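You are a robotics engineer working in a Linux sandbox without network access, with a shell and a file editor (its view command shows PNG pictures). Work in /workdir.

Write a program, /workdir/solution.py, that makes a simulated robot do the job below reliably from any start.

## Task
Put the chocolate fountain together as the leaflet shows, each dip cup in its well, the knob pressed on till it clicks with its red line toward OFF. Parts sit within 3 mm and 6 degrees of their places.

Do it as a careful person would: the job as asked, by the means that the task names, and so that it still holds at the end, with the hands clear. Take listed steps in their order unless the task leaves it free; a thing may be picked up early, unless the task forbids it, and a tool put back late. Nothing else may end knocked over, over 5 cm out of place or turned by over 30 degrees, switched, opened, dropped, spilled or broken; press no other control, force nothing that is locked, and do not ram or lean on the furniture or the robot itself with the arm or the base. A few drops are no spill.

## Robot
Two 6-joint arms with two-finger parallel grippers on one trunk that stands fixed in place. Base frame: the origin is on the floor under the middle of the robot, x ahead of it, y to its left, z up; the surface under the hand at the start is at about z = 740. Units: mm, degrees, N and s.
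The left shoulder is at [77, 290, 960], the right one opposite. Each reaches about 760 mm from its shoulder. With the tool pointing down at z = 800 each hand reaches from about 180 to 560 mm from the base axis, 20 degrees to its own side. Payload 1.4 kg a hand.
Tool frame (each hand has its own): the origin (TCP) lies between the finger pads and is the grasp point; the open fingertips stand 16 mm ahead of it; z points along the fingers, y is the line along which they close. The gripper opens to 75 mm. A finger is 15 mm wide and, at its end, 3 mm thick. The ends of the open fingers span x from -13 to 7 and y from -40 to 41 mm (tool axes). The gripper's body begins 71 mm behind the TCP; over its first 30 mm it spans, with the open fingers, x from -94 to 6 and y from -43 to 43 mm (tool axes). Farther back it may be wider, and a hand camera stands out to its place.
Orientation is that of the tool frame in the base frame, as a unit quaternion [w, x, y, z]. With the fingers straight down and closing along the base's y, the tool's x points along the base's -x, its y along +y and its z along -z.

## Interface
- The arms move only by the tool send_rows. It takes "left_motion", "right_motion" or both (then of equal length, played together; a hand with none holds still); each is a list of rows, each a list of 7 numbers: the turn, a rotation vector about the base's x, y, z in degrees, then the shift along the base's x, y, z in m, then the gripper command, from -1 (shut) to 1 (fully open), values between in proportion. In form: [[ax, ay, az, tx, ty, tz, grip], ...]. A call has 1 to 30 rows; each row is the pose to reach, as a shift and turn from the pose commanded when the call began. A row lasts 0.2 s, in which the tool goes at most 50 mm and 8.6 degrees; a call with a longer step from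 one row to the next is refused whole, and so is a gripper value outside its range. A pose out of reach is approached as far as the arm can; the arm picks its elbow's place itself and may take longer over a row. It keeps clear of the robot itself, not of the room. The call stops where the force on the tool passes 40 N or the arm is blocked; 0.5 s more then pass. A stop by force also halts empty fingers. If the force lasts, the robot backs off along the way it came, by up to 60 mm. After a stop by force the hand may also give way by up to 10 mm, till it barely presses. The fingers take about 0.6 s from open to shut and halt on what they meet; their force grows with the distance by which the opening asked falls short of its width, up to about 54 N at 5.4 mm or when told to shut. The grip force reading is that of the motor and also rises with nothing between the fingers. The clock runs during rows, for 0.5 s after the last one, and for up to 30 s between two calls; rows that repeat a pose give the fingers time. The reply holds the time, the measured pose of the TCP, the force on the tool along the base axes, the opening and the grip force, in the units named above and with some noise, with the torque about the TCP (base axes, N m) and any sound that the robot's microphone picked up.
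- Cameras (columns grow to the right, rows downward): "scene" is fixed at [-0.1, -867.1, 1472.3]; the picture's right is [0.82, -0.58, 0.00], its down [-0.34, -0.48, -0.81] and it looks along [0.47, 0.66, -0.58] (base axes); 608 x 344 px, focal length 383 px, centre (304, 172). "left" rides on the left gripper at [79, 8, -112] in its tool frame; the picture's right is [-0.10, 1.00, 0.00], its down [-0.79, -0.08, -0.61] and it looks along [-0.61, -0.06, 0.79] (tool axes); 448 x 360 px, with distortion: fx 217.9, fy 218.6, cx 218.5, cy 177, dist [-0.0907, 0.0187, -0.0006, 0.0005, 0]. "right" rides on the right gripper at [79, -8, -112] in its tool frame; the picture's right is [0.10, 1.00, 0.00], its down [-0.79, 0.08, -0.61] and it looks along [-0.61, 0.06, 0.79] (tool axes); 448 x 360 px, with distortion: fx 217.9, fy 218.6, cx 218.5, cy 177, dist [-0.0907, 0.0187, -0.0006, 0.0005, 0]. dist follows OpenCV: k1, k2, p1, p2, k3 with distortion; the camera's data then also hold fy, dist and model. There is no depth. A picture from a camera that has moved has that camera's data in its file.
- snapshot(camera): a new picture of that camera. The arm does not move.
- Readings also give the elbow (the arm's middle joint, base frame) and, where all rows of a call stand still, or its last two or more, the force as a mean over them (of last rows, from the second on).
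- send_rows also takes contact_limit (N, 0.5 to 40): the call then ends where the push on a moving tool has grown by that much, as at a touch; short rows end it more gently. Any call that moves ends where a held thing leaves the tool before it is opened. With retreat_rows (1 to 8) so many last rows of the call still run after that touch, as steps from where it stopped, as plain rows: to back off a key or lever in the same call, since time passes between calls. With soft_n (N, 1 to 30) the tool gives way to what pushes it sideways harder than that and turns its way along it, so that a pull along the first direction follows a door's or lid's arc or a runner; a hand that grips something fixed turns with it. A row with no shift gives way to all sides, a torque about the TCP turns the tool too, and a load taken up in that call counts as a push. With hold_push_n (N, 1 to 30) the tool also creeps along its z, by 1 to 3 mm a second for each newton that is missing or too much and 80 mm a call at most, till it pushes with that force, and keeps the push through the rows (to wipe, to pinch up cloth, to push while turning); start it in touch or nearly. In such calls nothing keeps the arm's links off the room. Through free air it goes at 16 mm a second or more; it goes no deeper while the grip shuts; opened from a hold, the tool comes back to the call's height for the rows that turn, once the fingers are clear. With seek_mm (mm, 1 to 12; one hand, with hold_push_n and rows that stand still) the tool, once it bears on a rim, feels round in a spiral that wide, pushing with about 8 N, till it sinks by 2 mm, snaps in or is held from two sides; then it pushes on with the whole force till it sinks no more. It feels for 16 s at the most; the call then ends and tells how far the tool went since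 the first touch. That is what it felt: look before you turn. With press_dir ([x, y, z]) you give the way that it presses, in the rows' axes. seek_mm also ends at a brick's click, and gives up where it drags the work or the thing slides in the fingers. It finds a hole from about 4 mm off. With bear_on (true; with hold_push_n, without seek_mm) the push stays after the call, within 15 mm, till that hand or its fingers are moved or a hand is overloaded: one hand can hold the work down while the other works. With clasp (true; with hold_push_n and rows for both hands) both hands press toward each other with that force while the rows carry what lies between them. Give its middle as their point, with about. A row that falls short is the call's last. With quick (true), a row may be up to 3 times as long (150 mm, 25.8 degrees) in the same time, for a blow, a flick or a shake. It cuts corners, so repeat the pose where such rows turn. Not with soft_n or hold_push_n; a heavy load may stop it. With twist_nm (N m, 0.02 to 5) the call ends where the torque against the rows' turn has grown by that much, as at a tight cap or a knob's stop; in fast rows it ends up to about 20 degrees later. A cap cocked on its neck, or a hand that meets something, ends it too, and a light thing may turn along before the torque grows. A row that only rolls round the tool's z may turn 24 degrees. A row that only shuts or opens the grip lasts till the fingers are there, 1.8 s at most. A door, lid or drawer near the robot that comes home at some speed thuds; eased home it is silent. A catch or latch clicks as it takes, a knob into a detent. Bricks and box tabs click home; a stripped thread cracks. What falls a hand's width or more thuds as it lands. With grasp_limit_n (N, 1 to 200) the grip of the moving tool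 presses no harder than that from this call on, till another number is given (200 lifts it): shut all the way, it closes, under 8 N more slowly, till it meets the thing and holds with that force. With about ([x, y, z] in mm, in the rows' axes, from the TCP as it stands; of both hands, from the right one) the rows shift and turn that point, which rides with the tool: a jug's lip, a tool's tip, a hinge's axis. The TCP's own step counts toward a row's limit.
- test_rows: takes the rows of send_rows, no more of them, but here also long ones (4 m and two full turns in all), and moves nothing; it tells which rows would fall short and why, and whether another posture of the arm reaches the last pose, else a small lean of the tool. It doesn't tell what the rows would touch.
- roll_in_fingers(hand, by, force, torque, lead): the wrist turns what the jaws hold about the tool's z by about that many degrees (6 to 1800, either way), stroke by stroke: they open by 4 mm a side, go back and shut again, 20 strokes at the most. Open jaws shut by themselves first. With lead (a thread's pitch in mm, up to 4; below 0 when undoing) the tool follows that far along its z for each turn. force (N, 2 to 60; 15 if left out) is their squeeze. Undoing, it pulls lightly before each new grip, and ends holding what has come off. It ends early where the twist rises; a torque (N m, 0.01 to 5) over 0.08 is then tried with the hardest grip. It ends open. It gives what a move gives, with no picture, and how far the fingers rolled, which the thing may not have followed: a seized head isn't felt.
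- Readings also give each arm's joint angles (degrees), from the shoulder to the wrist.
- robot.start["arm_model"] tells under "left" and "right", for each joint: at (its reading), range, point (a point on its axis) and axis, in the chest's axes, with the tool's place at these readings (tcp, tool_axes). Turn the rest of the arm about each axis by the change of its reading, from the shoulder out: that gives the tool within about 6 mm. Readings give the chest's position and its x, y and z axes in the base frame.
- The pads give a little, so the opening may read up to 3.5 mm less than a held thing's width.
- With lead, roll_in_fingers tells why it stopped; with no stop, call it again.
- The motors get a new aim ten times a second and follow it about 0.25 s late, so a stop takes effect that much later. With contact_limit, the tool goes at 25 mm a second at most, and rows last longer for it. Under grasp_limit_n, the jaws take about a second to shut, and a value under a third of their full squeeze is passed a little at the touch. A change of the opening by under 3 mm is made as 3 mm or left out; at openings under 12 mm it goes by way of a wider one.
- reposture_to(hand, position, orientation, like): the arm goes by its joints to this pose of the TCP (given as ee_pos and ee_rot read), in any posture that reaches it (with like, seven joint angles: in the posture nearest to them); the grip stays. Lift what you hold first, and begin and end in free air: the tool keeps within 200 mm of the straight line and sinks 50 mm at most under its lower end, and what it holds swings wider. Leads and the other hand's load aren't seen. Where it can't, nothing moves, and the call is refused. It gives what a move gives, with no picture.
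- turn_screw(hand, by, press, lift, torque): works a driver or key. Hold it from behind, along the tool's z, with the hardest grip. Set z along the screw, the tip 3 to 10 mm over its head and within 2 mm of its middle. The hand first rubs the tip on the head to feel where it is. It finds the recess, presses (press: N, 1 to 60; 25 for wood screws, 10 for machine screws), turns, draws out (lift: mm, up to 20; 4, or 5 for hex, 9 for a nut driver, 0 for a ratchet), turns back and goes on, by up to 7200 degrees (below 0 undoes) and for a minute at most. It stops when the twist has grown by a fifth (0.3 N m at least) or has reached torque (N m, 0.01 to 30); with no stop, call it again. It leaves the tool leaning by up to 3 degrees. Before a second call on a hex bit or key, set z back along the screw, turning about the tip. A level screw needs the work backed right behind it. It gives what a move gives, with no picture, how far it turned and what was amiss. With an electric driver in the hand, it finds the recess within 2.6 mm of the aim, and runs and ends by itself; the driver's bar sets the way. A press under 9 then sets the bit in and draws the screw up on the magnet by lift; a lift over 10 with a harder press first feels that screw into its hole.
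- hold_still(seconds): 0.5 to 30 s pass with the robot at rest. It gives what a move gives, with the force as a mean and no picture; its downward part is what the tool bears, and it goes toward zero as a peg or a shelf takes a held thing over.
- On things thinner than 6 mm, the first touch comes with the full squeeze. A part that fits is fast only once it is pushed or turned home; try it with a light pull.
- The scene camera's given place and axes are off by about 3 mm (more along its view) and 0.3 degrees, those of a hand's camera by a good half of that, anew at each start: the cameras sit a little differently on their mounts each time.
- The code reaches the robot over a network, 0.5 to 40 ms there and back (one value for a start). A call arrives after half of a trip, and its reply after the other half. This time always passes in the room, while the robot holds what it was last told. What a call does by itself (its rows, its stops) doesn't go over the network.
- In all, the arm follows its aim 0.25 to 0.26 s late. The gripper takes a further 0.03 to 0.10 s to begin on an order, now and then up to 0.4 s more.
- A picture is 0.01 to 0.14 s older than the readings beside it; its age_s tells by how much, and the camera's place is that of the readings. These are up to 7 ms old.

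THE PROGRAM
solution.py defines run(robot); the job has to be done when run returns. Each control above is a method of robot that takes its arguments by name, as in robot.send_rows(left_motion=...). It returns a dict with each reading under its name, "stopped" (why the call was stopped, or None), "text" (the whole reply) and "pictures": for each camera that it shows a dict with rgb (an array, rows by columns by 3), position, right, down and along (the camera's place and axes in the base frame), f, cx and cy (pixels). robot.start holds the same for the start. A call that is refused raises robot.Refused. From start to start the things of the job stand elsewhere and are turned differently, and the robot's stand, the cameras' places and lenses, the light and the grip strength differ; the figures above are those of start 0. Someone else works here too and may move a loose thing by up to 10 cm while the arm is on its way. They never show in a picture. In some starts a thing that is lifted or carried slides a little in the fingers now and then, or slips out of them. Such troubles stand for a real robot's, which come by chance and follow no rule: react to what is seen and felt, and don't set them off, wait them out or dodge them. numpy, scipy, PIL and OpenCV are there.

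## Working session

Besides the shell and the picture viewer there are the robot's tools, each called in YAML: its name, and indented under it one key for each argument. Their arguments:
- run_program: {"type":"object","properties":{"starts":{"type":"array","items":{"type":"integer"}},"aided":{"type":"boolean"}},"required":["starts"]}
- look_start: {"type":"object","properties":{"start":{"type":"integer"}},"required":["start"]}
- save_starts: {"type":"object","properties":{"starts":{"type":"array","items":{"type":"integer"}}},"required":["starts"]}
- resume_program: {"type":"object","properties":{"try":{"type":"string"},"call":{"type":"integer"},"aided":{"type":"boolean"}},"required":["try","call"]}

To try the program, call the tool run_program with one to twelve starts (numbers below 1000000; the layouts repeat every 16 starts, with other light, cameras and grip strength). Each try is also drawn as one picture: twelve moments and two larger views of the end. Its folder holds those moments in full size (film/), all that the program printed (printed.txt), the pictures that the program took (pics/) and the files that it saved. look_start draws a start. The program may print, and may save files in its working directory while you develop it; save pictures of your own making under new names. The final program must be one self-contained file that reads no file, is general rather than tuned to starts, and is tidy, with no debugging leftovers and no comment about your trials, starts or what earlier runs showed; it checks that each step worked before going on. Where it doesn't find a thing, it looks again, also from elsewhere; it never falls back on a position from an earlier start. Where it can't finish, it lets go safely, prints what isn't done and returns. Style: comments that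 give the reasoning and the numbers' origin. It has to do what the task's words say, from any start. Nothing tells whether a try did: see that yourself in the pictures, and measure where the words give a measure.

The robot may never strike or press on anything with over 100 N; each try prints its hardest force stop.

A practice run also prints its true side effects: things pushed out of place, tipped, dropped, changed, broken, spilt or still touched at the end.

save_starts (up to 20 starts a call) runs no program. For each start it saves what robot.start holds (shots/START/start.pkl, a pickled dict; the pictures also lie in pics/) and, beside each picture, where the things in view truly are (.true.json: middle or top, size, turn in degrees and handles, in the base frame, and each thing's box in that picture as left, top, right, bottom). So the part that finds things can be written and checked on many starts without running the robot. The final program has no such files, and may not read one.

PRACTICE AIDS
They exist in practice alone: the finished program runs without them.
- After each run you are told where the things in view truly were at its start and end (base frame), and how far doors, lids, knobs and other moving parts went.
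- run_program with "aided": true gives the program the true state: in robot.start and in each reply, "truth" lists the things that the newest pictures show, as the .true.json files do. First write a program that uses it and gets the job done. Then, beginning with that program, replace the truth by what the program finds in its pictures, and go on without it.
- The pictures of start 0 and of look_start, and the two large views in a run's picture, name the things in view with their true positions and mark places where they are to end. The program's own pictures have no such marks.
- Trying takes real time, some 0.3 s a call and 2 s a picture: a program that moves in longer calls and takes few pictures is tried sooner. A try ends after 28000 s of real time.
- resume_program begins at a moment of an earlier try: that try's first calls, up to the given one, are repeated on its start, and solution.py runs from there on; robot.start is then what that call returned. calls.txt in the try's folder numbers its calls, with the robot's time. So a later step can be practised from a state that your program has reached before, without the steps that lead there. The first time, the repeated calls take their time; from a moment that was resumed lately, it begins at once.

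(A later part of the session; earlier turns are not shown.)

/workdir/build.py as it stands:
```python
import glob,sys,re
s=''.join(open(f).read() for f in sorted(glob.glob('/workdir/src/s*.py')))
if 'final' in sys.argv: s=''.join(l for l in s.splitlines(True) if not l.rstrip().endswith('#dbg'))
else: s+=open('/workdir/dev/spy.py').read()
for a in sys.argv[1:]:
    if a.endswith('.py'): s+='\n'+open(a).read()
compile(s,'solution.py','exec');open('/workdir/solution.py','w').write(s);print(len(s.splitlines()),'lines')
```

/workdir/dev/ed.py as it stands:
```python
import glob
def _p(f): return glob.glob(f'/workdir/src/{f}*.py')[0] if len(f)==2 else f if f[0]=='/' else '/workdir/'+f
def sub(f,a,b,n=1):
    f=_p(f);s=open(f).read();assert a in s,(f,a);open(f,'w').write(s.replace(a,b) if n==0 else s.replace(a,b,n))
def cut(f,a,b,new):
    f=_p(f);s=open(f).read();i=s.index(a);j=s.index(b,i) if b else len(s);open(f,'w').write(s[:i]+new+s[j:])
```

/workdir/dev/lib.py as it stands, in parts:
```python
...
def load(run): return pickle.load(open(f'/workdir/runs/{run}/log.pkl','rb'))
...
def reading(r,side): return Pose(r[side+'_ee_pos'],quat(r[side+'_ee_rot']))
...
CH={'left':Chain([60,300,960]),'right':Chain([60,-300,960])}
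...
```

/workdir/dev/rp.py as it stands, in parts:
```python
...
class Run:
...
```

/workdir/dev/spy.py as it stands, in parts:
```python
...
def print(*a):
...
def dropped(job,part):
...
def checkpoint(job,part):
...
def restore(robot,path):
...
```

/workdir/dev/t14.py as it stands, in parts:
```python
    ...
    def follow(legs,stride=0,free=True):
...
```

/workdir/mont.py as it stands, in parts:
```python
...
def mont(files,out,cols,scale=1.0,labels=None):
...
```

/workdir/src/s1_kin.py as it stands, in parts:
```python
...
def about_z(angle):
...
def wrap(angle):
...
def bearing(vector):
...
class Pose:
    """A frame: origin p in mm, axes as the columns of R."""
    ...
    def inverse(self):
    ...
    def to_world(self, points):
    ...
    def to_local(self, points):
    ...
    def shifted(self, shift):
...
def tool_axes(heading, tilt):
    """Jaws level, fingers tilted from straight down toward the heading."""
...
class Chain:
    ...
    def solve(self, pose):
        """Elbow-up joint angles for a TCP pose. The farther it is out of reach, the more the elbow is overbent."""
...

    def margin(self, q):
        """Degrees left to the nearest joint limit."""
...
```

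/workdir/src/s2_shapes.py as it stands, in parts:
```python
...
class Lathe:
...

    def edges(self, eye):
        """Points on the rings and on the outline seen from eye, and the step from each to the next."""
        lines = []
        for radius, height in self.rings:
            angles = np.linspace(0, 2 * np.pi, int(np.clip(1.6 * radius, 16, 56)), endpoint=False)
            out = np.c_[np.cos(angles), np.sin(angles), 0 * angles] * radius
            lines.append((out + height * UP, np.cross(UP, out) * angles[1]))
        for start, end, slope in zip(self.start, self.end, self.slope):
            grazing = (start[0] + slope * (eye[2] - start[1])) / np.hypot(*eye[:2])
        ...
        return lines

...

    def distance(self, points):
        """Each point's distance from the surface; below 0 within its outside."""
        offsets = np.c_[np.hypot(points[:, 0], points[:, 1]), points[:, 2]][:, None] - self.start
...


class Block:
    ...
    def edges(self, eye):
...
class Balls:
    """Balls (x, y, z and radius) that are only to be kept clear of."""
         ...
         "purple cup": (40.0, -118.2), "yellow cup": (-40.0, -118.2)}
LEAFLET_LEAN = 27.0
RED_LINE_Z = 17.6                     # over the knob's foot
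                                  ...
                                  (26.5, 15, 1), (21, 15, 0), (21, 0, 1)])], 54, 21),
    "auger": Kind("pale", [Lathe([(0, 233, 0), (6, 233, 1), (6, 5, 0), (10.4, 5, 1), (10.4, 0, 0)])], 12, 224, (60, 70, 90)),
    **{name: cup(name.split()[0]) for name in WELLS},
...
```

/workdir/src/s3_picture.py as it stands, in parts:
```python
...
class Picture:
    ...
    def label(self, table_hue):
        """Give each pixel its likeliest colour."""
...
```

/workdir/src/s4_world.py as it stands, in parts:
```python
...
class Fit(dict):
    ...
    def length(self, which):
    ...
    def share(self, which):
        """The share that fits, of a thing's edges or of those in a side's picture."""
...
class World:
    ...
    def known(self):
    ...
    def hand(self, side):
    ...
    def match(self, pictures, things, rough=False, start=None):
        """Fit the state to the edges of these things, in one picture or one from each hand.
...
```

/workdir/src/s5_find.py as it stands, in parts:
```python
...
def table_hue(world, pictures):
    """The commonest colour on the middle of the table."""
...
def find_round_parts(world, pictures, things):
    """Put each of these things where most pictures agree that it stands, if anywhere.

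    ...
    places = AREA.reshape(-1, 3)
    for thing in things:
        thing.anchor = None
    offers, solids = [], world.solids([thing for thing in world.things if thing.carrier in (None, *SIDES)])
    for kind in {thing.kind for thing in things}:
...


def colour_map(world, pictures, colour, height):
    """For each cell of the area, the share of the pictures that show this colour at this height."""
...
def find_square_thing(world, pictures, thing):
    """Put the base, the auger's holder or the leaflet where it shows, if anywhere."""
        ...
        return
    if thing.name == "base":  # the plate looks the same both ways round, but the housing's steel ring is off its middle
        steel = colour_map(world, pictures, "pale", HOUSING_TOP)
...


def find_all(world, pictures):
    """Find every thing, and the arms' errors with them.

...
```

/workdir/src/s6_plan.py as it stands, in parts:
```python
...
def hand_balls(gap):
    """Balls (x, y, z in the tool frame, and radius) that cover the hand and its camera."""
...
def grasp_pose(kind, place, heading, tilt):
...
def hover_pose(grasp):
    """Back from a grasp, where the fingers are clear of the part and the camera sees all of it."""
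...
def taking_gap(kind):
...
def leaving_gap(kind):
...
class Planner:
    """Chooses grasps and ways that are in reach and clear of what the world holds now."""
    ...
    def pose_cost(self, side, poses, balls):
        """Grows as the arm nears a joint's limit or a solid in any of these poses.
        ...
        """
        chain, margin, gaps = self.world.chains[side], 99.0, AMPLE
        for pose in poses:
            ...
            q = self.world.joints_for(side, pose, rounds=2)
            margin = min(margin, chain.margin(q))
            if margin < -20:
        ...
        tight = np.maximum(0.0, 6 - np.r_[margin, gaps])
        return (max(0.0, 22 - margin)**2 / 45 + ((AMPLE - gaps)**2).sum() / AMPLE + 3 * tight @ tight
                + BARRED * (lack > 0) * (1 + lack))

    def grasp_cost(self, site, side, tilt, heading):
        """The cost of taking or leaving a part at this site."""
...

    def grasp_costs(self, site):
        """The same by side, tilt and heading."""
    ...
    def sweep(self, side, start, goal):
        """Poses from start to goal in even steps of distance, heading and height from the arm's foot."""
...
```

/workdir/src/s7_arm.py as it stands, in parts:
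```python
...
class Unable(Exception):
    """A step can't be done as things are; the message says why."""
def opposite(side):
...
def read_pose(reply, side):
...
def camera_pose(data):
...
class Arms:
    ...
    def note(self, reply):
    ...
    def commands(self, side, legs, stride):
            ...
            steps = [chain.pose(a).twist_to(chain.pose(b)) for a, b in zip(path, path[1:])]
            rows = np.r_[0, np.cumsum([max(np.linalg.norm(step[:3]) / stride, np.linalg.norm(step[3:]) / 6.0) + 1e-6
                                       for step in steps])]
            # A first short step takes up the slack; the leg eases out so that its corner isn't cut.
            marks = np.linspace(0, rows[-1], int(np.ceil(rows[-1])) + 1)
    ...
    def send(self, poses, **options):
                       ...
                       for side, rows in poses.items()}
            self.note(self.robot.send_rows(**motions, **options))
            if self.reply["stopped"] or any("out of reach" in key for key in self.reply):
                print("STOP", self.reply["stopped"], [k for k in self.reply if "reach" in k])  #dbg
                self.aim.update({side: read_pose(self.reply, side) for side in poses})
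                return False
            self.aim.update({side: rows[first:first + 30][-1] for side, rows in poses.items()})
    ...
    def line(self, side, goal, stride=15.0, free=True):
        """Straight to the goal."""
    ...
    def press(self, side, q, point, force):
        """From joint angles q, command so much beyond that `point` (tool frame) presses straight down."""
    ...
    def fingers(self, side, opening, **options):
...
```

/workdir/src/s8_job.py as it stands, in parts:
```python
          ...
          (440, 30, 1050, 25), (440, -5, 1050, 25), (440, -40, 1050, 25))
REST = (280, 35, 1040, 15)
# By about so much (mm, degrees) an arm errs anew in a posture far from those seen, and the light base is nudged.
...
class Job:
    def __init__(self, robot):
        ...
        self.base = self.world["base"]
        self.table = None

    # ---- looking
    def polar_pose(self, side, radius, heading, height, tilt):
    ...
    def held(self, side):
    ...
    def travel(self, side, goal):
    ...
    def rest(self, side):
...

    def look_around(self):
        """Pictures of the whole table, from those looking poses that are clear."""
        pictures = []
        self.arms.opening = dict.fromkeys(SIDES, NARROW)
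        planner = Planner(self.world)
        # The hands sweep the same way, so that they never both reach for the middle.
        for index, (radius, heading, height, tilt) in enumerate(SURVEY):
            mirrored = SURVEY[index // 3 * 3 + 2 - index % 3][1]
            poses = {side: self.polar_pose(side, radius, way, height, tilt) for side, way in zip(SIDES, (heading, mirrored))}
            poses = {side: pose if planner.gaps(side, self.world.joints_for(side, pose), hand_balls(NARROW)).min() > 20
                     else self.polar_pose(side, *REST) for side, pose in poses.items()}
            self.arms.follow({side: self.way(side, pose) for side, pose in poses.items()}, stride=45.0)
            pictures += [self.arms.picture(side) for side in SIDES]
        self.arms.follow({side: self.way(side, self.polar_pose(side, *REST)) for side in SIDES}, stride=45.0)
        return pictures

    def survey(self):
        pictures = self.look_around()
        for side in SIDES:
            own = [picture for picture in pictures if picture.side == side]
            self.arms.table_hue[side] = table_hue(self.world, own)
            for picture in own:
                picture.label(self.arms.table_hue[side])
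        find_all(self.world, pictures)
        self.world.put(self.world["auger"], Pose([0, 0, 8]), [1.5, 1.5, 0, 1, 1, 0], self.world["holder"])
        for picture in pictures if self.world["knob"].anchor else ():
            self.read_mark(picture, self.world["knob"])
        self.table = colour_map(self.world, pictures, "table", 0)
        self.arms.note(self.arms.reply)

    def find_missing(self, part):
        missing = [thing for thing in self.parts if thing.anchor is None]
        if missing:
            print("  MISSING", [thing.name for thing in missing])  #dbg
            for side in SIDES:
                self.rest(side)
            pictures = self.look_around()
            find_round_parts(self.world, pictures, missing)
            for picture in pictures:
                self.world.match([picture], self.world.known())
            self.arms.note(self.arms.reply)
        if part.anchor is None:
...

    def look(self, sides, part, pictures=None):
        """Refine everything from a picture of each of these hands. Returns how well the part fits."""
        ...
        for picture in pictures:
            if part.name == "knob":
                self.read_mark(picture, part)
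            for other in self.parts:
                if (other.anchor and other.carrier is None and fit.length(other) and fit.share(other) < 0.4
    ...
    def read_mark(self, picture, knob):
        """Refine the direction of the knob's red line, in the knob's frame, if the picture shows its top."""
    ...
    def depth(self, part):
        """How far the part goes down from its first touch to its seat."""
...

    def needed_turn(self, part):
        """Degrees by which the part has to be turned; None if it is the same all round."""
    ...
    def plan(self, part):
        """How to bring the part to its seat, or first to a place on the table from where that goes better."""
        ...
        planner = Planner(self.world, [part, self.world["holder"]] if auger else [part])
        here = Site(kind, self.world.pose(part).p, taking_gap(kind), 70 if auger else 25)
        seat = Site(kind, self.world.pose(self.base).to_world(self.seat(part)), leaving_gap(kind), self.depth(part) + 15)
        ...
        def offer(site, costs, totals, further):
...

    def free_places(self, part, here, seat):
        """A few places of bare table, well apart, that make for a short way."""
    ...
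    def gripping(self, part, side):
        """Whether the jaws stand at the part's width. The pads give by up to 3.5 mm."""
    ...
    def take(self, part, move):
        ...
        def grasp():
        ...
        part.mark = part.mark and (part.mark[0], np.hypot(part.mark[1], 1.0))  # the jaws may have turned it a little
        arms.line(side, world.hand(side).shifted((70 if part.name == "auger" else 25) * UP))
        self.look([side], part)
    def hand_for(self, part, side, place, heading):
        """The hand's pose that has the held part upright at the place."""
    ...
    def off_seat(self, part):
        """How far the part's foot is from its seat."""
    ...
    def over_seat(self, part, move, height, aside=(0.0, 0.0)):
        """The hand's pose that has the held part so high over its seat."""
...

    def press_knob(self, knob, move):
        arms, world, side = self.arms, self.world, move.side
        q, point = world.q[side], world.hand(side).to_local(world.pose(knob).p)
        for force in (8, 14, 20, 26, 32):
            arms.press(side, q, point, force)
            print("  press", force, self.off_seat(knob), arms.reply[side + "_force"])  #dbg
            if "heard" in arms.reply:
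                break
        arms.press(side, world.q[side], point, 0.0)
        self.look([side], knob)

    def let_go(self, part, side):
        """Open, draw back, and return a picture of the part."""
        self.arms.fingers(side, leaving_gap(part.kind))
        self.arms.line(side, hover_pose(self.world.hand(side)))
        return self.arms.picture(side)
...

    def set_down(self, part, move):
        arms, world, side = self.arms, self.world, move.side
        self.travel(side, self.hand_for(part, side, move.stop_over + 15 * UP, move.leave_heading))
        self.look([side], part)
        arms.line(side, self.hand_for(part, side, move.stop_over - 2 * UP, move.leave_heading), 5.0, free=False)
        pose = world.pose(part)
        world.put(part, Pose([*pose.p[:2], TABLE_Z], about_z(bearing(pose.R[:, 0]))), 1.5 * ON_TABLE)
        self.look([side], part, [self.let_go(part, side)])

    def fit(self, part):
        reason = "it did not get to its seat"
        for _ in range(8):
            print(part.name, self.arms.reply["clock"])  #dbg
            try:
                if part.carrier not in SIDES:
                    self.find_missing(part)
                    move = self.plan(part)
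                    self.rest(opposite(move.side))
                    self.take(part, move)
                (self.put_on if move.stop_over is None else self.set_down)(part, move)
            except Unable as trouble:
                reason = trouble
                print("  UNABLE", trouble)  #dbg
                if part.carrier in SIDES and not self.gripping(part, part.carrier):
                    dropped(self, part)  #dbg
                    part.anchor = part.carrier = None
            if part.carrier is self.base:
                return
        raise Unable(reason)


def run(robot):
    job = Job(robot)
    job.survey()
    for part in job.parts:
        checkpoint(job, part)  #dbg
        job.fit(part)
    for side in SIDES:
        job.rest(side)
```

resume_program:
  try: "025_start33"
  call: 104
  aided: true

```text
start 33: the program ran to its end; ended at 170 s after 21 calls; force stops 0; side effects: fountain cup purple is still touched; picture: runs/026_start33/film.png
truly, at the start (base frame, mm): fountain base middle [494.0, -15.0, 777.0], turned -92.0 degrees; fountain basin middle [358.0, 434.0, 769.0], turned -139.0 degrees; long tower sleeve middle [565.0, 363.0, 762.0], turned -114.0 degrees; large fountain tier middle [714.0, 411.0, 756.0], turned -30.0 degrees; short tower sleeve middle [510.0, 208.0, 755.0], turned 32.0 degrees; medium fountain tier middle [298.0, -221.0, 756.0], turned -127.0 degrees; short tower sleeve middle [324.0, -87.0, 755.0], turned 83.0 degrees; small fountain tier middle [356.0, -360.0, 756.0], turned -54.0 degrees; fountain auger middle [585.0, -305.0, 864.0], turned -90.0 degrees; fountain crown middle [330.0, 92.0, 753.0], turned -96.0 degrees; pink dip cup middle [463.0, -293.0, 763.0], turned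 6.0 degrees; teal dip cup middle [601.0, -430.0, 763.0], turned -8.0 degrees; yellow dip cup middle [425.0, -226.0, 763.0], turned 0.0 degrees; purple dip cup middle [696.0, -295.0, 763.0], turned 139.0 degrees; control knob middle [300.0, 231.0, 749.0], turned -67.0 degrees; auger holder middle [585.0, -305.0, 770.0], turned -90.0 degrees
truly, at the end (base frame, mm): fountain base middle [494.0, -15.0, 777.0], turned -92.0 degrees; fountain basin middle [358.0, 434.0, 769.0], turned -139.0 degrees; long tower sleeve middle [565.0, 363.0, 762.0], turned -114.0 degrees; large fountain tier middle [714.0, 411.0, 756.0], turned -30.0 degrees; short tower sleeve middle [510.0, 208.0, 755.0], turned 32.0 degrees; medium fountain tier middle [298.0, -221.0, 756.0], turned -127.0 degrees; small fountain tier middle [356.0, -360.0, 756.0], turned -54.0 degrees; fountain auger middle [576.0, -311.0, 864.0], turned -78.0 degrees; fountain crown middle [330.0, 92.0, 753.0], turned -96.0 degrees; pink dip cup middle [459.0, 106.0, 775.0], turned 73.0 degrees; teal dip cup middle [539.0, 102.0, 775.0], turned 45.0 degrees; yellow dip cup middle [425.0, -226.0, 763.0], turned 0.0 degrees; purple dip cup middle [530.0, -136.0, 803.0], turned -165.0 degrees; control knob middle [428.0, -12.0, 775.0], turned -92.0 degrees; auger holder middle [580.0, -305.0, 770.0], turned -87.0 degrees; fountain leaflet middle [775.0, 44.0, 873.0], turned -84.0 degrees
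4 [-1. -0. 47.] [694.9, -295.0, 837.8] [7.3, 75.3, 0.0, 25.5, 42.4, 124.3, 29.6] [13.6, 1.6, -3.7] [([696.0, -299.0, 847.0], 2)]
7 [-36.  46.  47.] [665.8, -249.1, 851.3] [10.8, 54.7, 0.0, 64.3, 18.2, 118.1, 22.6] [8.4, 2.5, -1.2] [([617.0, -262.0, 810.0], 2)]
10 [-92. 101.  45.] [598.3, -199.6, 835.4] [15.2, 41.0, 0.0, 92.9, 1.5, 108.7, 12.7] [-7.1, -2.5, -2.1] [([548.0, -213.0, 777.0], 8)]
13 [-152.  145.   44.] [542.4, -156.4, 837.5] [18.9, 31.3, 0.0, 110.0, -8.5, 98.0, 3.9] [5.8, 2.4, -3.4] [([525.0, -158.0, 811.0], 3)]
15 [-173.  157.   44.] [528.2, -141.2, 844.4] [20.1, 28.4, 0.0, 113.7, -10.7, 94.4, 0.6] [4.9, 1.5, -3.8] [([532.0, -136.0, 840.0], 2)]
17 [-175.  157.   21.] [525.5, -141.4, 823.4] [20.2, 31.0, 0.0, 115.1, -14.3, 94.4, 0.7] [-5.9, -2.8, 1.9] [([530.0, -137.0, 820.0], 1)]
19 [-175.  157.    2.] [525.9, -141.1, 806.4] [20.2, 33.6, 0.0, 115.9, -17.9, 94.4, 0.7] [-4.8, -1.5, 2.5] [([530.0, -136.0, 803.0], 2)]
```

```bash
cd /workdir/dev && ls ../runs/026_start33/pics | grep png | tr '\n' ' '; python3 - <<'E'
import cv2,glob,sys
sys.path.insert(0,'/workdir')
from mont import mont
F=sorted(glob.glob('/workdir/runs/026_start33/pics/*scene.png'))[-7:-3];G=sorted(glob.glob('/workdir/runs/026_start33/pics/*right.png'))[-7:-3]
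a=[cv2.resize(cv2.imread(f)[60:300,200:500],None,fx=1.5,fy=1.5,interpolation=cv2.INTER_CUBIC)[:,:448] for f in F]+[cv2.imread(f)[::-1,::-1].copy() for f in G]
mont(a,'../v/a.png',4,.9,list(range(8)))
E
```

```text
126_right.png 128_right.png 129_scene.png 131_right.png 132_scene.png 134_right.png 135_scene.png 137_right.png 138_scene.png 140_right.png 141_scene.png 143_right.png 144_scene.png 146_right.png 147_scene.png 
```

View /workdir/v/a.png

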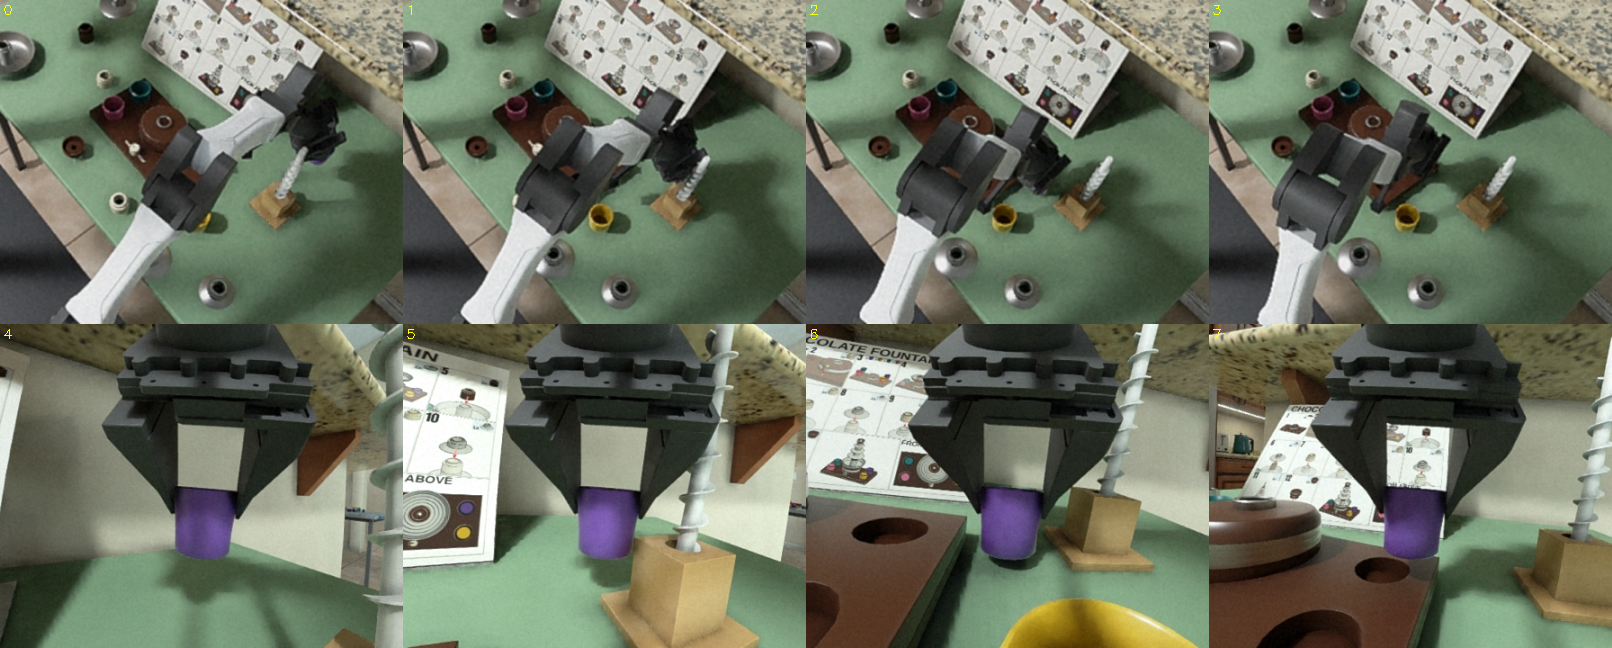

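```bash
cd /workdir/dev && export OMP_NUM_THREADS=1 OPENBLAS_NUM_THREADS=1; cat ../runs/026_start33/calls.txt | tail -22 | cut -c1-150; python3 - <<'E'
from rp import *
for n in (126,128,131,134,137,140,143,146):
    d=json.load(open(f'/workdir/runs/026_start33/pics/{n}_right.json'));
    R=Run('025_start33');P=camera_pose(d)@R.mounts['right'].inverse();print(n,d.get('age_s'),P.p,CH['right'].solve(P),P.R[:,2])
    f=f'/workdir/runs/026_start33/pics/{n}_right.true.json'
    import os
    if os.path.exists(f):print([(t['name'],t['centre'],t['tilt'],t['yaw']) for t in json.load(open(f))['things'] if 'aug' in t['name'] or 'purp' in t['name']])
for p,pitch in (([617,-262,810+5],0),([548,-213,777+5],8),([548,-213,777+5],-8)):
  for h in (-27,-8):
    print(p,pitch,h,CH['right'].solve(Pose(p,tool_axes(h,51.4+pitch))))
E
```

```text
104 161.4 s snapshot
105 162.8 s send_rows
106 162.9 s snapshot
107 162.9 s snapshot
108 164.1 s send_rows
109 164.1 s snapshot
110 164.2 s snapshot
111 165.8 s send_rows
112 165.9 s snapshot
113 165.9 s snapshot
114 167.1 s send_rows
115 167.1 s snapshot
116 167.1 s snapshot
117 168.1 s send_rows
118 168.1 s snapshot
119 168.2 s snapshot
120 169.1 s send_rows
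121 169.2 s snapshot
122 169.2 s snapshot
123 170.2 s send_rows
124 170.2 s snapshot
125 170.3 s snapshot
126 0.047 [ 700.66 -295.25  803.03] [  7.29  76.77  31.1   34.1  -34.64  29.75] [ 0.57 -0.5  -0.65]
128 0.034 [ 697.25 -294.99  844.62] [  7.29  75.01  24.9   42.53 -34.36  29.75] [ 0.57 -0.5  -0.65]
131 0.042 [ 666.19 -248.85  852.47] [ 10.81  54.56  64.31  18.11 -28.13  22.77] [ 0.68 -0.35 -0.64]
134 0.027 [ 599.98 -198.8   837.02] [ 15.24  41.12  92.39   1.66 -18.78  12.86] [ 0.73 -0.14 -0.67]
137 0.024 [ 540.97 -156.15  836.4 ] [ 18.95  31.25 110.16  -8.4   -8.     4.01] [ 0.73  0.1  -0.68]
140 0.042 [ 528.18 -141.32  844.37] [ 20.15  28.35 113.69 -10.63  -4.43   0.78] [ 0.73  0.18 -0.66]
143 0.016 [ 525.79 -141.27  823.46] [ 20.24  31.05 115.02 -14.19  -4.41   0.82] [ 0.72  0.18 -0.67]
146 0.034 [ 525.81 -141.28  806.69] [ 20.22  33.61 115.92 -17.83  -4.38   0.79] [ 0.72  0.19 -0.66]
[617, -262, 815] 0 -27 [ 10.3   45.97  90.94  -1.81 -28.26  25.42]
[617, -262, 815] 0 -8 [  6.55  43.11  97.85 -11.44 -11.32   9.2 ]
[548, -213, 782] 8 -27 [ 20.45  42.5  114.23 -25.55 -39.36  29.01]
[548, -213, 782] 8 -8 [ 15.74  40.37 122.47 -39.98 -20.27  12.62]
[548, -213, 782] -8 -27 [ 16.7   42.19 101.36   2.09 -28.34  34.77]
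[548, -213, 782] -8 -8 [ 13.62  39.47 108.26  -9.05 -14.66  16.06]
```

```bash
cd /workdir && cat > solution.py <<'E'
import time
def run(robot):
    def show(tag):
        s=robot.snapshot(camera='right');print(tag,s.get('clock'),s['pictures']['right']['position'],[(t['centre'],t['tilt']) for t in s['truth'] if 'purple' in t['name'] or 'holder' in t['name']])
    for i in range(10):show(i);time.sleep(0.06)
    for i in range(3):
        r=robot.hold_still(seconds=1);print(r['right_joint angles'],r['right_force']);show('h')
E
```

```text
(no output)
```

resume_program:
  try: "026_start33"
  call: 108
  aided: true

```text
start 33: the program ran to its end; ended at 170 s after 16 calls; force stops 0; side effects: fountain cup purple is still touched; picture: runs/027_start33/film.png
truly, at the start (base frame, mm): fountain base middle [494.0, -15.0, 777.0], turned -92.0 degrees; fountain basin middle [358.0, 434.0, 769.0], turned -139.0 degrees; long tower sleeve middle [565.0, 363.0, 762.0], turned -114.0 degrees; large fountain tier middle [714.0, 411.0, 756.0], turned -30.0 degrees; short tower sleeve middle [510.0, 208.0, 755.0], turned 32.0 degrees; medium fountain tier middle [298.0, -221.0, 756.0], turned -127.0 degrees; short tower sleeve middle [324.0, -87.0, 755.0], turned 83.0 degrees; small fountain tier middle [356.0, -360.0, 756.0], turned -54.0 degrees; fountain auger middle [585.0, -305.0, 864.0], turned -90.0 degrees; fountain crown middle [330.0, 92.0, 753.0], turned -96.0 degrees; pink dip cup middle [463.0, -293.0, 763.0], turned 6.0 degrees; teal dip cup middle [601.0, -430.0, 763.0], turned -8.0 degrees; yellow dip cup middle [425.0, -226.0, 763.0], turned 0.0 degrees; purple dip cup middle [696.0, -295.0, 763.0], turned 139.0 degrees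; control knob middle [300.0, 231.0, 749.0], turned -67.0 degrees; auger holder middle [585.0, -305.0, 770.0], turned -90.0 degrees
truly, at the end (base frame, mm): fountain base middle [494.0, -15.0, 777.0], turned -92.0 degrees; fountain basin middle [358.0, 434.0, 769.0], turned -139.0 degrees; long tower sleeve middle [565.0, 363.0, 762.0], turned -114.0 degrees; large fountain tier middle [714.0, 411.0, 756.0], turned -30.0 degrees; short tower sleeve middle [510.0, 208.0, 755.0], turned 32.0 degrees; medium fountain tier middle [298.0, -221.0, 756.0], turned -127.0 degrees; short tower sleeve middle [324.0, -87.0, 755.0], turned 83.0 degrees; small fountain tier middle [356.0, -360.0, 756.0], turned -54.0 degrees; fountain auger middle [576.0, -311.0, 865.0], turned -78.0 degrees; fountain crown middle [330.0, 92.0, 753.0], turned -96.0 degrees; pink dip cup middle [459.0, 106.0, 775.0], turned 73.0 degrees; teal dip cup middle [539.0, 102.0, 775.0], turned 45.0 degrees; yellow dip cup middle [425.0, -226.0, 763.0], turned 0.0 degrees; purple dip cup middle [668.0, -253.0, 853.0], turned 154.0 degrees; control knob middle [428.0, -12.0, 775.0], turned -92.0 degrees; auger holder middle [580.0, -306.0, 770.0], turned -87.0 degrees
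0 None [ 538.6 -198.4  865.3] [([617.0, -262.0, 810.0], 2), ([580.0, -305.0, 770.0], 0)]
1 None [ 538.7 -198.9  867.7] [([617.0, -262.0, 809.0], 2), ([580.0, -305.0, 770.0], 0)]
2 None [ 537.5 -199.7  870. ] [([615.0, -263.0, 808.0], 2), ([580.0, -305.0, 770.0], 0)]
3 None [ 538.2 -199.5  872.5] [([615.0, -263.0, 808.0], 3), ([580.0, -305.0, 770.0], 0)]
4 None [ 538.6 -199.2  873.2] [([616.0, -262.0, 805.0], 3), ([580.0, -305.0, 770.0], 0)]
5 None [ 538.4 -199.3  872.4] [([615.0, -263.0, 801.0], 4), ([580.0, -305.0, 770.0], 0)]
6 None [ 538.6 -199.3  872. ] [([615.0, -263.0, 798.0], 5), ([580.0, -306.0, 770.0], 0)]
7 None [ 539.3 -199.1  874.5] [([616.0, -262.0, 797.0], 5), ([580.0, -306.0, 770.0], 0)]
8 None [ 540.5 -198.9  876.7] [([617.0, -262.0, 796.0], 5), ([580.0, -306.0, 770.0], 0)]
9 None [ 541.7 -198.6  875.5] [([619.0, -262.0, 794.0], 5), ([580.0, -306.0, 770.0], 0)]
[10.7, 53.4, 0.0, 65.8, 18.3, 118.2, 22.6] [-14.9, -3.3, -0.8]
h None [ 534.3 -200.2  868.2] [([659.0, -254.0, 840.0], 1), ([580.0, -306.0, 770.0], 0)]
[10.7, 53.4, 0.0, 65.2, 18.3, 118.2, 22.6] [-14.1, -3.9, -0.6]
h None [ 536.2 -199.8  870.2] [([668.0, -253.0, 853.0], 3), ([580.0, -306.0, 770.0], 0)]
[10.7, 53.5, 0.0, 65.2, 18.3, 118.2, 22.6] [-13.7, -2.7, 0.0]
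h None [ 536.4 -199.8  870.2] [([668.0, -253.0, 853.0], 3), ([580.0, -306.0, 770.0], 0)]
```

```bash
cd /workdir && cat > dev/e13.py <<'E'
import time
def _run(robot):
    job=restore(robot,'/workdir/runs/025_start33/ck3.pkl');a=job.arms;w=job.world;ch=a.chains['right']
    r=robot.hold_still(seconds=0.5);a.note(r);a.aim={s:read_pose(r,s) for s in SIDES};a.opening['right']=0
    def go(pose,stride):
        P=read_pose(a.reply,'right');legs=[[ch.solve(p) for p in Planner(w).sweep('right',P,pose)]];a.follow({'right':legs},stride)
    def watch(tag):
        out=[];t=0
        for dt in (0,.3,.3,.4,.5,.5,1,1):
            time.sleep(dt);s=robot.snapshot(camera='right');P=camera_pose(s['pictures']['right'])@w.mounts['right'].inverse()
            c=[t['centre'] for t in s['truth'] if 'purple' in t['name']][0];d=about_z(25)@(c-P.p);out.append('%4.0f,%3.0f'%(d[0],d[2]))
        a.note(robot.hold_still(seconds=0.5));print(tag,'elbow %.0f'%w.q['right'][2],' '.join(out))
    P=read_pose(a.reply,'right');go(P.shifted(130*UP),20)
    def at(r,z=900):return Pose(ch.foot*[1,1,0]+about_z(-25)@[r,0,z],tool_axes(-25,45))
    go(Pose(ch.foot*[1,1,0]+about_z(20)@[350,0,1000],tool_axes(20,30)),35);go(Pose(ch.foot*[1,1,0]+about_z(-25)@[350,0,1000],tool_axes(-25,30)),35)
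    go(at(450),35);watch('in')
    def r_for(e):return min(np.arange(450,760.),key=lambda r:abs(ch.solve(at(r))[2]-e))
    for e,stride in ((80,35),(55,35),(40,35),(30,35),(22,35),(30,8)):
        go(at(r_for(e)),stride);watch('out %d'%stride);go(at(r_for(e)-90),stride);watch(' back90');go(at(450),35)
E
python3 build.py dev/e13.py
```

```text
1876 lines
```

resume_program:
  try: "026_start33"
  call: 125
  aided: true

```text
start 33: the program ran to its end; ended at 259 s after 109 calls; force stops 0; side effects: fountain cup purple is still touched; picture: runs/028_start33/film.png
truly, at the start (base frame, mm): fountain base middle [494.0, -15.0, 777.0], turned -92.0 degrees; fountain basin middle [358.0, 434.0, 769.0], turned -139.0 degrees; long tower sleeve middle [565.0, 363.0, 762.0], turned -114.0 degrees; large fountain tier middle [714.0, 411.0, 756.0], turned -30.0 degrees; short tower sleeve middle [510.0, 208.0, 755.0], turned 32.0 degrees; medium fountain tier middle [298.0, -221.0, 756.0], turned -127.0 degrees; short tower sleeve middle [324.0, -87.0, 755.0], turned 83.0 degrees; small fountain tier middle [356.0, -360.0, 756.0], turned -54.0 degrees; fountain auger middle [585.0, -305.0, 864.0], turned -90.0 degrees; fountain crown middle [330.0, 92.0, 753.0], turned -96.0 degrees; pink dip cup middle [463.0, -293.0, 763.0], turned 6.0 degrees; teal dip cup middle [601.0, -430.0, 763.0], turned -8.0 degrees; yellow dip cup middle [425.0, -226.0, 763.0], turned 0.0 degrees; purple dip cup middle [696.0, -295.0, 763.0], turned 139.0 degrees; control knob middle [300.0, 231.0, 749.0], turned -67.0 degrees; auger holder middle [585.0, -305.0, 770.0], turned -90.0 degrees
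truly, at the end (base frame, mm): fountain base middle [494.0, -15.0, 777.0], turned -92.0 degrees; fountain basin middle [358.0, 434.0, 769.0], turned -139.0 degrees; long tower sleeve middle [565.0, 363.0, 762.0], turned -114.0 degrees; large fountain tier middle [714.0, 411.0, 756.0], turned -30.0 degrees; short tower sleeve middle [510.0, 208.0, 755.0], turned 32.0 degrees; medium fountain tier middle [298.0, -221.0, 756.0], turned -127.0 degrees; short tower sleeve middle [324.0, -87.0, 755.0], turned 83.0 degrees; small fountain tier middle [356.0, -360.0, 756.0], turned -54.0 degrees; fountain auger middle [576.0, -311.0, 864.0], turned -78.0 degrees; fountain crown middle [330.0, 92.0, 753.0], turned -96.0 degrees; pink dip cup middle [459.0, 106.0, 775.0], turned 73.0 degrees; teal dip cup middle [539.0, 102.0, 775.0], turned 45.0 degrees; yellow dip cup middle [425.0, -226.0, 763.0], turned 0.0 degrees; purple dip cup middle [527.0, -523.0, 843.0], turned 153.0 degrees; control knob middle [428.0, -12.0, 775.0], turned -92.0 degrees; auger holder middle [580.0, -305.0, 770.0], turned -87.0 degrees
    P=read_pose(a.reply,'right');legs=[[ch.solve(p) for p in Planner(w).sweep('right',P,pose)]];a.follow({'right':legs},stride)
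                                                                                                ~~~~~~~~^^^^^^^^^^^^^^^^^^^^^^^
  File "solution.py", line 1243, in follow
    raise Unable("the arm was stopped on its way")
<run_path>.Unable: the arm was stopped on its way
```

```bash
cd /workdir && cat runs/028_start33/out.txt | cut -c1-200
```

```text
  [1] {'stops so far': 1}
  [2] {'stops so far': 1}
  [3] {'stops so far': 1}
  [4] {'stops so far': 1}
  [5] {'stops so far': 1}
  [14] {'stops so far': 1}
in elbow 117    9, -3    9, -4    9, -4    9, -4    9, -4    9, -4    9, -4    9, -4
  [15] {'stops so far': 1}
  [24] {'stops so far': 1}
out 35 elbow 80    9, -5    9, -5    9, -5    9, -5    9, -5    9, -5    9, -5    9, -4
  [25] {'stops so far': 1}
  [34] {'stops so far': 1}
 back90 elbow 109   10, -4   10, -4   10, -4   10, -4   10, -4   10, -4   10, -4   10, -4
  [35] {'stops so far': 1}
  [36] {'stops so far': 1}
  [45] {'stops so far': 1}
out 35 elbow 55    8, -5    8, -6    8, -6    8, -6    8, -6    8, -6    8, -6    8, -5
  [46] {'stops so far': 1}
  [55] {'stops so far': 1}
 back90 elbow 93    9, -5    9, -5    9, -5    9, -5    9, -5    9, -5    9, -5    9, -5
  [56] {'stops so far': 1}
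  [57] {'stops so far': 1}
  [66] {'stops so far': 1}
out 35 elbow 40   13,  6    7, -5    7, -6    7, -6    7, -6    7, -6    7, -6    7, -6
  [67] {'stops so far': 1}
  [76] {'stops so far': 1}
 back90 elbow 87    9, -5    9, -5   10, -5    9, -5    9, -5    9, -5    9, -5    9, -5
  [77] {'stops so far': 1}
  [78] {'stops so far': 1}
  [87] {'stops so far': 1}
out 35 elbow 29   23, 28   25, 35   19, 20   10,  2    4, -8    4, -8    4, -8    4, -8
  [88] {'stops so far': 1}
  [97] {'stops so far': 1}
 back90 elbow 85  -24,-46  -12,-32   -1,-19    8, -5    9, -5    9, -5    9, -5    9, -4
  [98] {'stops so far': 1}
  [99] {'stops so far': 1}
  [108] {'stops so far': 1}
out 35 elbow 21   26, 30   30, 44   33, 58   35, 67   26, 44   15, 21   -1,-10   -1,-10
  [109] {'stops so far': 2}
STOP stopped in row 5 (right hand): the arm was blocked; the commanded pose is now the measured one []
Traceback (most recent call last):
  File "solution.py", line 1852, in run
    try:_run(Spy(robot))
        ~~~~^^^^^^^^^^^^
  File "solution.py", line 1876, in _run
    go(at(r_for(e)),stride);watch('out %d'%stride);go(at(r_for(e)-90),stride);watch(' back90');go(at(450),35)
                                                   ~~^^^^^^^^^^^^^^^^^^^^^^^^
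  File "solution.py", line 1863, in go
    P=read_pose(a.reply,'right');legs=[[ch.solve(p) for p in Planner(w).sweep('right',P,pose)]];a.follow({'right':legs},stride)
                                                                                                ~~~~~~~~^^^^^^^^^^^^^^^^^^^^^^^
  File "solution.py", line 1243, in follow
    raise Unable("the arm was stopped on its way")
<run_path>.Unable: the arm was stopped on its way
```

```bash
cd /workdir/dev && export OMP_NUM_THREADS=1 OPENBLAS_NUM_THREADS=1; python3 - <<'E'
from ed import *
# elbow
sub('s1','''    def margin(self, q):''','''    def slack(self, q):
        """How much farther out (mm) the wrist can go."""
        return (self.UPPER + self.FORE) * (1 - np.cos(np.radians(max(q[2] - self.STRAIGHT, 0.0) / 2)))

    def margin(self, q):''')
sub('s7','''            rows = np.r_[0, np.cumsum([max(np.linalg.norm(step[:3]) / stride, np.linalg.norm(step[3:]) / 6.0) + 1e-6
                                       for step in steps])]
''','''            # Near its full reach the elbow is truly up to 30 degrees from its reading. That gap closes at only
            # 5 degrees a second, and the hand strays by centimetres meanwhile, so it must change more slowly still.
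            bends = path[:, 2] - chain.STRAIGHT
            drifts = np.abs(np.diff(np.hypot(bends, 32.0) - bends))
            rows = np.r_[0, np.cumsum([max(np.linalg.norm(step[:3]) / stride, np.linalg.norm(step[3:]) / 6.0, drift / 0.7, 1e-6)
                                       for step, drift in zip(steps, drifts)])]
''')
sub('s7','''            self.note(self.robot.send_rows(**motions, **options))
''','''            try:
                self.note(self.robot.send_rows(**motions, **options))
            except self.robot.Refused as refusal:
                raise Unable(f"a move was refused: {refusal}") from refusal
''')
sub('s6','chain, margin, gaps = self.world.chains[side], 99.0, AMPLE','chain, margin, slack, gaps = self.world.chains[side], 99.0, 45.0, AMPLE')
sub('s6','margin = min(margin, chain.margin(q))','margin, slack = min(margin, chain.margin(q)), min(slack, chain.slack(q))')
sub('s6','''        return (max(0.0, 22 - margin)**2 / 45 + ((AMPLE - gaps)**2).sum() / AMPLE + 3 * tight @ tight
''','''        return (max(0.0, 22 - margin)**2 / 45 + (45 - slack)**2 / 100 + ((AMPLE - gaps)**2).sum() / AMPLE + 3 * tight @ tight
''')
cut('s6','    def grasp_cost(self','    def grasp_costs','''    def site_cost(self, site, side, grasp):
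        """The cost of taking or leaving a part at this site, with the hand in this pose."""
        swing = wrap(bearing(grasp.R[:, 1]) - 90 - bearing(site.place - self.world.chains[side].foot))
        hover = hover_pose(grasp)
        poses = grasp, hover, grasp.shifted(site.lift * UP), grasp.shifted((hover.p - grasp.p) / 2)
        return self.pose_cost(side, poses, hand_balls(site.gap)) + abs(swing) / 30

    def grasp_cost(self, site, side, tilt, heading):
        least, best, most = site.kind.tilts
        if abs(wrap(heading - bearing(site.place - self.world.chains[side].foot))) > 100 - 0.6 * tilt or not least <= tilt <= most:
            return HOPELESS
        return self.site_cost(site, side, grasp_pose(site.kind, site.place, heading, tilt)) + ((tilt - best) / 15)**2

''')
# auger flights
sub('s2','''    def distance(self, points):
        return (cdist''','''    def edges(self, eye):
        return []

    def hides(self, points, rays):
        return np.zeros(len(points), bool)

    def distance(self, points):
        return (cdist''')
sub('s2','''(10.4, 5, 1), (10.4, 0, 0)])], 12''','''(10.4, 5, 1), (10.4, 0, 0)]),
                           Balls(np.array([(0, 0, z, 12) for z in range(15, 195, 10)]))],  # its thin flights
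                  12''')
# job
cut('s8','    def look_around(self):','    def look(self, sides','''    def look_around(self):
        """Pictures of the whole table, from those looking poses that are clear; each time from somewhat elsewhere."""
        pictures, planner, change = [], Planner(self.world), next(self.view_changes)
        self.arms.opening = dict.fromkeys(SIDES, NARROW)
        # The hands sweep the same way, so that they never both reach for the middle.
        for views in zip(SURVEY, SURVEY[2::-1] + SURVEY[:2:-1]):
            poses = {side: self.polar_pose(side, *np.add(view, change)) for side, view in zip(SIDES, views)}
            poses = {side: pose if planner.pose_cost(side, [pose], hand_balls(NARROW)) < 40
                     else self.polar_pose(side, *REST) for side, pose in poses.items()}
            self.arms.follow({side: self.way(side, pose) for side, pose in poses.items()}, stride=45.0)
            pictures += [self.arms.picture(side) for side in SIDES]
        self.arms.follow({side: self.way(side, self.polar_pose(side, *REST)) for side in SIDES}, stride=45.0)
        return pictures

    def survey(self):
        """Find all things. Without the base nothing can be done, and the others that stand tall must be kept clear of."""
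        pictures = []
        for _ in VIEW_CHANGES:
            pictures += self.look_around()
            for side in SIDES:
                own = [picture for picture in pictures if picture.side == side]
                self.arms.table_hue[side] = table_hue(self.world, own)
                for picture in own:
                    picture.label(self.arms.table_hue[side])
            find_all(self.world, pictures)
            self.arms.note(self.arms.reply)
            if all(thing.anchor for thing in self.world.things[:3]):
                break
        if self.base.anchor is None:
            raise Unable("the fountain's base is nowhere to be seen")
        self.take_stock(pictures)

    def take_stock(self, pictures):
        """What follows from the things just found."""
        auger, holder, knob = (self.world[name] for name in ("auger", "holder", "knob"))
        if auger.anchor is None and holder.anchor:
            self.world.put(auger, Pose(IN_HOLDER), [1.5, 1.5, 0, 1, 1, 0], holder)
        for picture in pictures if knob.anchor and knob.carrier is None else ():
            self.read_mark(picture, knob)
        self.table = colour_map(self.world, pictures, "table", 0)

    def look_again(self):
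        """Look over the table anew, for what has been moved or dropped."""
        world = self.world
        print("  MISSING", [thing.name for thing in self.parts if thing.anchor is None])  #dbg
        for side in SIDES:
            self.rest(side)
        pictures = self.look_around()
        fit = match_each(world, pictures)
        for thing in world.things[:3]:
            if thing.anchor is None or fit.length(thing) > 50 and fit.share(thing) < 0.35:
                print("  MOVED", thing.name, fit.share(thing))  #dbg
                find_square_thing(world, pictures, thing)
                match_each(world, pictures, [thing] if thing.anchor else [], rough=True)
        for part in self.parts:
            if part.anchor and part.name != "auger" and fit.length(part) > 25 and fit.share(part) < 0.25:
                print("  MOVED", part.name, fit.share(part), fit.length(part))  #dbg
                if part.carrier is None:
                    part.anchor = None
        find_round_parts(world, pictures, [part for part in self.parts if part.anchor is None and part.name != "auger"])
        match_each(world, pictures)
        self.take_stock(pictures)
        self.arms.note(self.arms.reply)

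''')
sub('s8','''REST = (280''','''VIEW_CHANGES = ((0, 0, 0, 0), (40, 15, -20, 10), (-20, -10, 30, 5))
REST = (280''')
sub('s8','''        self.table = None
''','''        self.table = None  # for each cell of the area, how surely it is bare table
        self.view_changes = itertools.cycle(VIEW_CHANGES)
''')
sub('s2','''LEAFLET_LEAN = 27.0''','''IN_HOLDER = (0.0, 0.0, 8.0)           # where the auger's foot stands in its holder
LEAFLET_LEAN = 27.0''')
sub('s5','''def find_all(world, pictures):''','''def match_each(world, pictures, things=None, rough=False):
    """Match these things, or all, in one picture after the other. Returns the fits together."""
    total = Fit()
    for index, picture in enumerate(pictures):
        fit = world.match([picture], world.known() if things is None else things, rough)
        total.update({(index, thing): lengths for (_, thing), lengths in fit.items()})
    return total


def find_all(world, pictures):''')
sub('s5','''        for picture in pictures:
            world.match([picture], world.known(), rough=stage < 2)
''','''        match_each(world, pictures, rough=stage < 2)
''')
sub('s5','''    if thing.name == "base":  # the plate''','''    if thing.name == "base" and thing.anchor:  # it has been moved, but hardly turned right round
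        pose = pose @ Pose([0, 0, 0], about_z(180 * (pose.R[:, 0] @ thing.anchor.R[:, 0] < 0)))
    elif thing.name == "base":  # the plate''')
sub('s5','''    for thing in things:
        thing.anchor = None
    offers''','''    for thing in things:
        thing.anchor = thing.mark = None
    offers''')
sub('s8','''    def free_places(self''','''    def replan(self, part, move, put_down):
        """The same for a part that is in the hand already, as it now lies between the fingers."""
        side, world, auger = part.carrier, self.world, part.name == "auger"
        planner, gap = Planner(world, [part, world["holder"]] if auger else [part]), leaving_gap(part.kind)
        seat = Site(part.kind, world.pose(self.base).to_world(self.seat(part)), gap, self.depth(part) + 15)
        moves = [move._replace(leave_heading=heading, stop_over=None) for heading in range(0, 360, 5)]
        offers = [] if put_down else [(planner.site_cost(seat, side, self.over_seat(part, move, 0)), move) for move in moves]
        if min(offers, default=[BARRED], key=lambda offer: offer[0])[0] > BARRED / 4:
            places = [world.pose(world["holder"]).to_world(IN_HOLDER)] if auger else self.free_places(part, seat.place, seat.place)
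            offers += [(planner.site_cost(Site(part.kind, place, gap, self.lift(part)), side,
                                          self.hand_for(part, side, place, move.leave_heading)) + 100, move._replace(stop_over=place))
                       for place in places for move in moves[::2]]
        cost, move = min(offers, default=(HOPELESS, None), key=lambda offer: offer[0])
        print("  replan", round(cost, 1), move)  #dbg
        if cost > BARRED:
            raise Unable("it can't be put anywhere as it is held")
        return move

    def free_places(self''')
sub('s8','taking_gap(kind), 70 if auger else 25)','taking_gap(kind), self.lift(part))')
sub('s8','shifted((70 if part.name == "auger" else 25) * UP))','shifted(self.lift(part) * UP))')
sub('s8','''    def needed_turn(self''','''    def lift(self, part):
        """How far the part has to go straight up to be clear of where it stands."""
        return 70.0 if part.name == "auger" else 25.0

    def needed_turn(self''')
cut('s8','    def set_down(self',None,'''    def set_down(self, part, move):
        arms, world, side = self.arms, self.world, move.side
        self.travel(side, self.hand_for(part, side, move.stop_over + self.lift(part) * UP, move.leave_heading))
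        self.look([side], part)
        for height in (self.lift(part) - 12, -2):
            arms.line(side, self.hand_for(part, side, move.stop_over + height * UP, move.leave_heading), 5.0, free=False)
        pose = world.pose(part)
        if part.name == "auger":
            world.put(part, Pose(IN_HOLDER), [1.5, 1.5, 0, 1, 1, 0], world["holder"])
        else:
            world.put(part, Pose([*pose.p[:2], TABLE_Z], about_z(bearing(pose.R[:, 0]))), 1.5 * ON_TABLE)
        self.look([side], part, [self.let_go(part, side)])

    def fit(self, part):
        """Bring the part to its seat. After two failures it starts afresh: it puts the part down and looks again."""
        failures, reason = 0, "it did not get to its seat"
        for _ in range(12):
            print(part.name, self.arms.reply["clock"])  #dbg
            try:
                if part.carrier in SIDES:
                    self.move = self.replan(part, self.move, put_down=failures >= 2)
                else:
                    if part.anchor is None or failures >= 2:
                        failures = 0
                        self.look_again()
                    if part.anchor is None:
                        raise Unable("it is nowhere to be seen")
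                    self.move = self.plan(part)
                    self.rest(opposite(self.move.side))
                    self.take(part, self.move)
                (self.put_on if self.move.stop_over is None else self.set_down)(part, self.move)
            except Unable as trouble:
                failures, reason = failures + 1, trouble
                print("  UNABLE", trouble)  #dbg
                if part.carrier in SIDES and not self.gripping(part, part.carrier):
                    dropped(self, part)  #dbg
                    part.anchor = part.carrier = None
            if part.carrier is self.base:
                return
        raise Unable(f"the {part.name}: {reason}")

    def stand_clear(self):
        """Put down what is still held, and take both hands away."""
        for side in SIDES:
            try:
                part = self.held(side)
                if part:
                    self.set_down(part, self.replan(part, self.move, put_down=True))
                self.rest(side)
            except Unable as trouble:
                print(f"The {side} hand could not be taken clear: {trouble}.")


def run(robot):
    job = Job(robot)
    try:
        job.survey()
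        for part in job.parts:
            checkpoint(job, part)  #dbg
            job.fit(part)
    except Unable as trouble:
        print(f"Stopped at {trouble}. Not in place:", ", ".join(part.name for part in job.parts if part.carrier is not job.base))
    job.stand_clear()
''')
sub('s8','''        self.view_changes =''','''        self.move = None   # the one last planned
        self.view_changes =''')
cut('s8','    def press_knob','    def let_go','''    def press_knob(self, knob, move):
        """Press ever harder till it clicks. Returns whether it did."""
        arms, world, side = self.arms, self.world, move.side
        q, point = world.q[side], world.hand(side).to_local(world.pose(knob).p)
        for force in (8, 14, 20, 26, 32):
            arms.press(side, q, point, force)
            print("  press", force, self.off_seat(knob), arms.reply[side + "_force"])  #dbg
            clicked = "heard" in arms.reply
            if clicked:
                break
        arms.press(side, world.q[side], point, 0.0)
        self.look([side], knob)
        return clicked

''')
sub('s8','''        if part.name == "knob":
            self.press_knob(part, move)
''','''        if part.name == "knob" and not self.press_knob(part, move):
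            raise Unable("it did not click")
''')
E
grep -h "heard" ../runs/02[2-5]*/out.txt | sort | uniq -c | sort -rn | head -12 | cut -c1-160; timeout 560 python3 t14.py
```

```text
      2   [45] {'heard': 'snap'}
      2   [44] {'heard': 'snap'}
      1   [67] {'heard': 'snap'}
      1   [57] {'heard': 'snap'}
      1   [51] {'heard': 'snap'}
      1   [48] {'heard': 'snap'}
      1   [41] {'heard': 'snap'}
16 43s 
17 43s 
18 39s knob l44 132.5
19 61s teal r24 24.6>
20 42s 
21 39s 
22 49s knob r1 125.6>, knob r41 72.5
23 35s 
24 55s teal r41 35.7>
25 35s 
26 38s pink cup FAIL carry no way is clear
27 38s 
28 50s knob r34 101.8, teal r52 93.0
29 53s teal r33 25.0>
30 37s 
31 37s 
```

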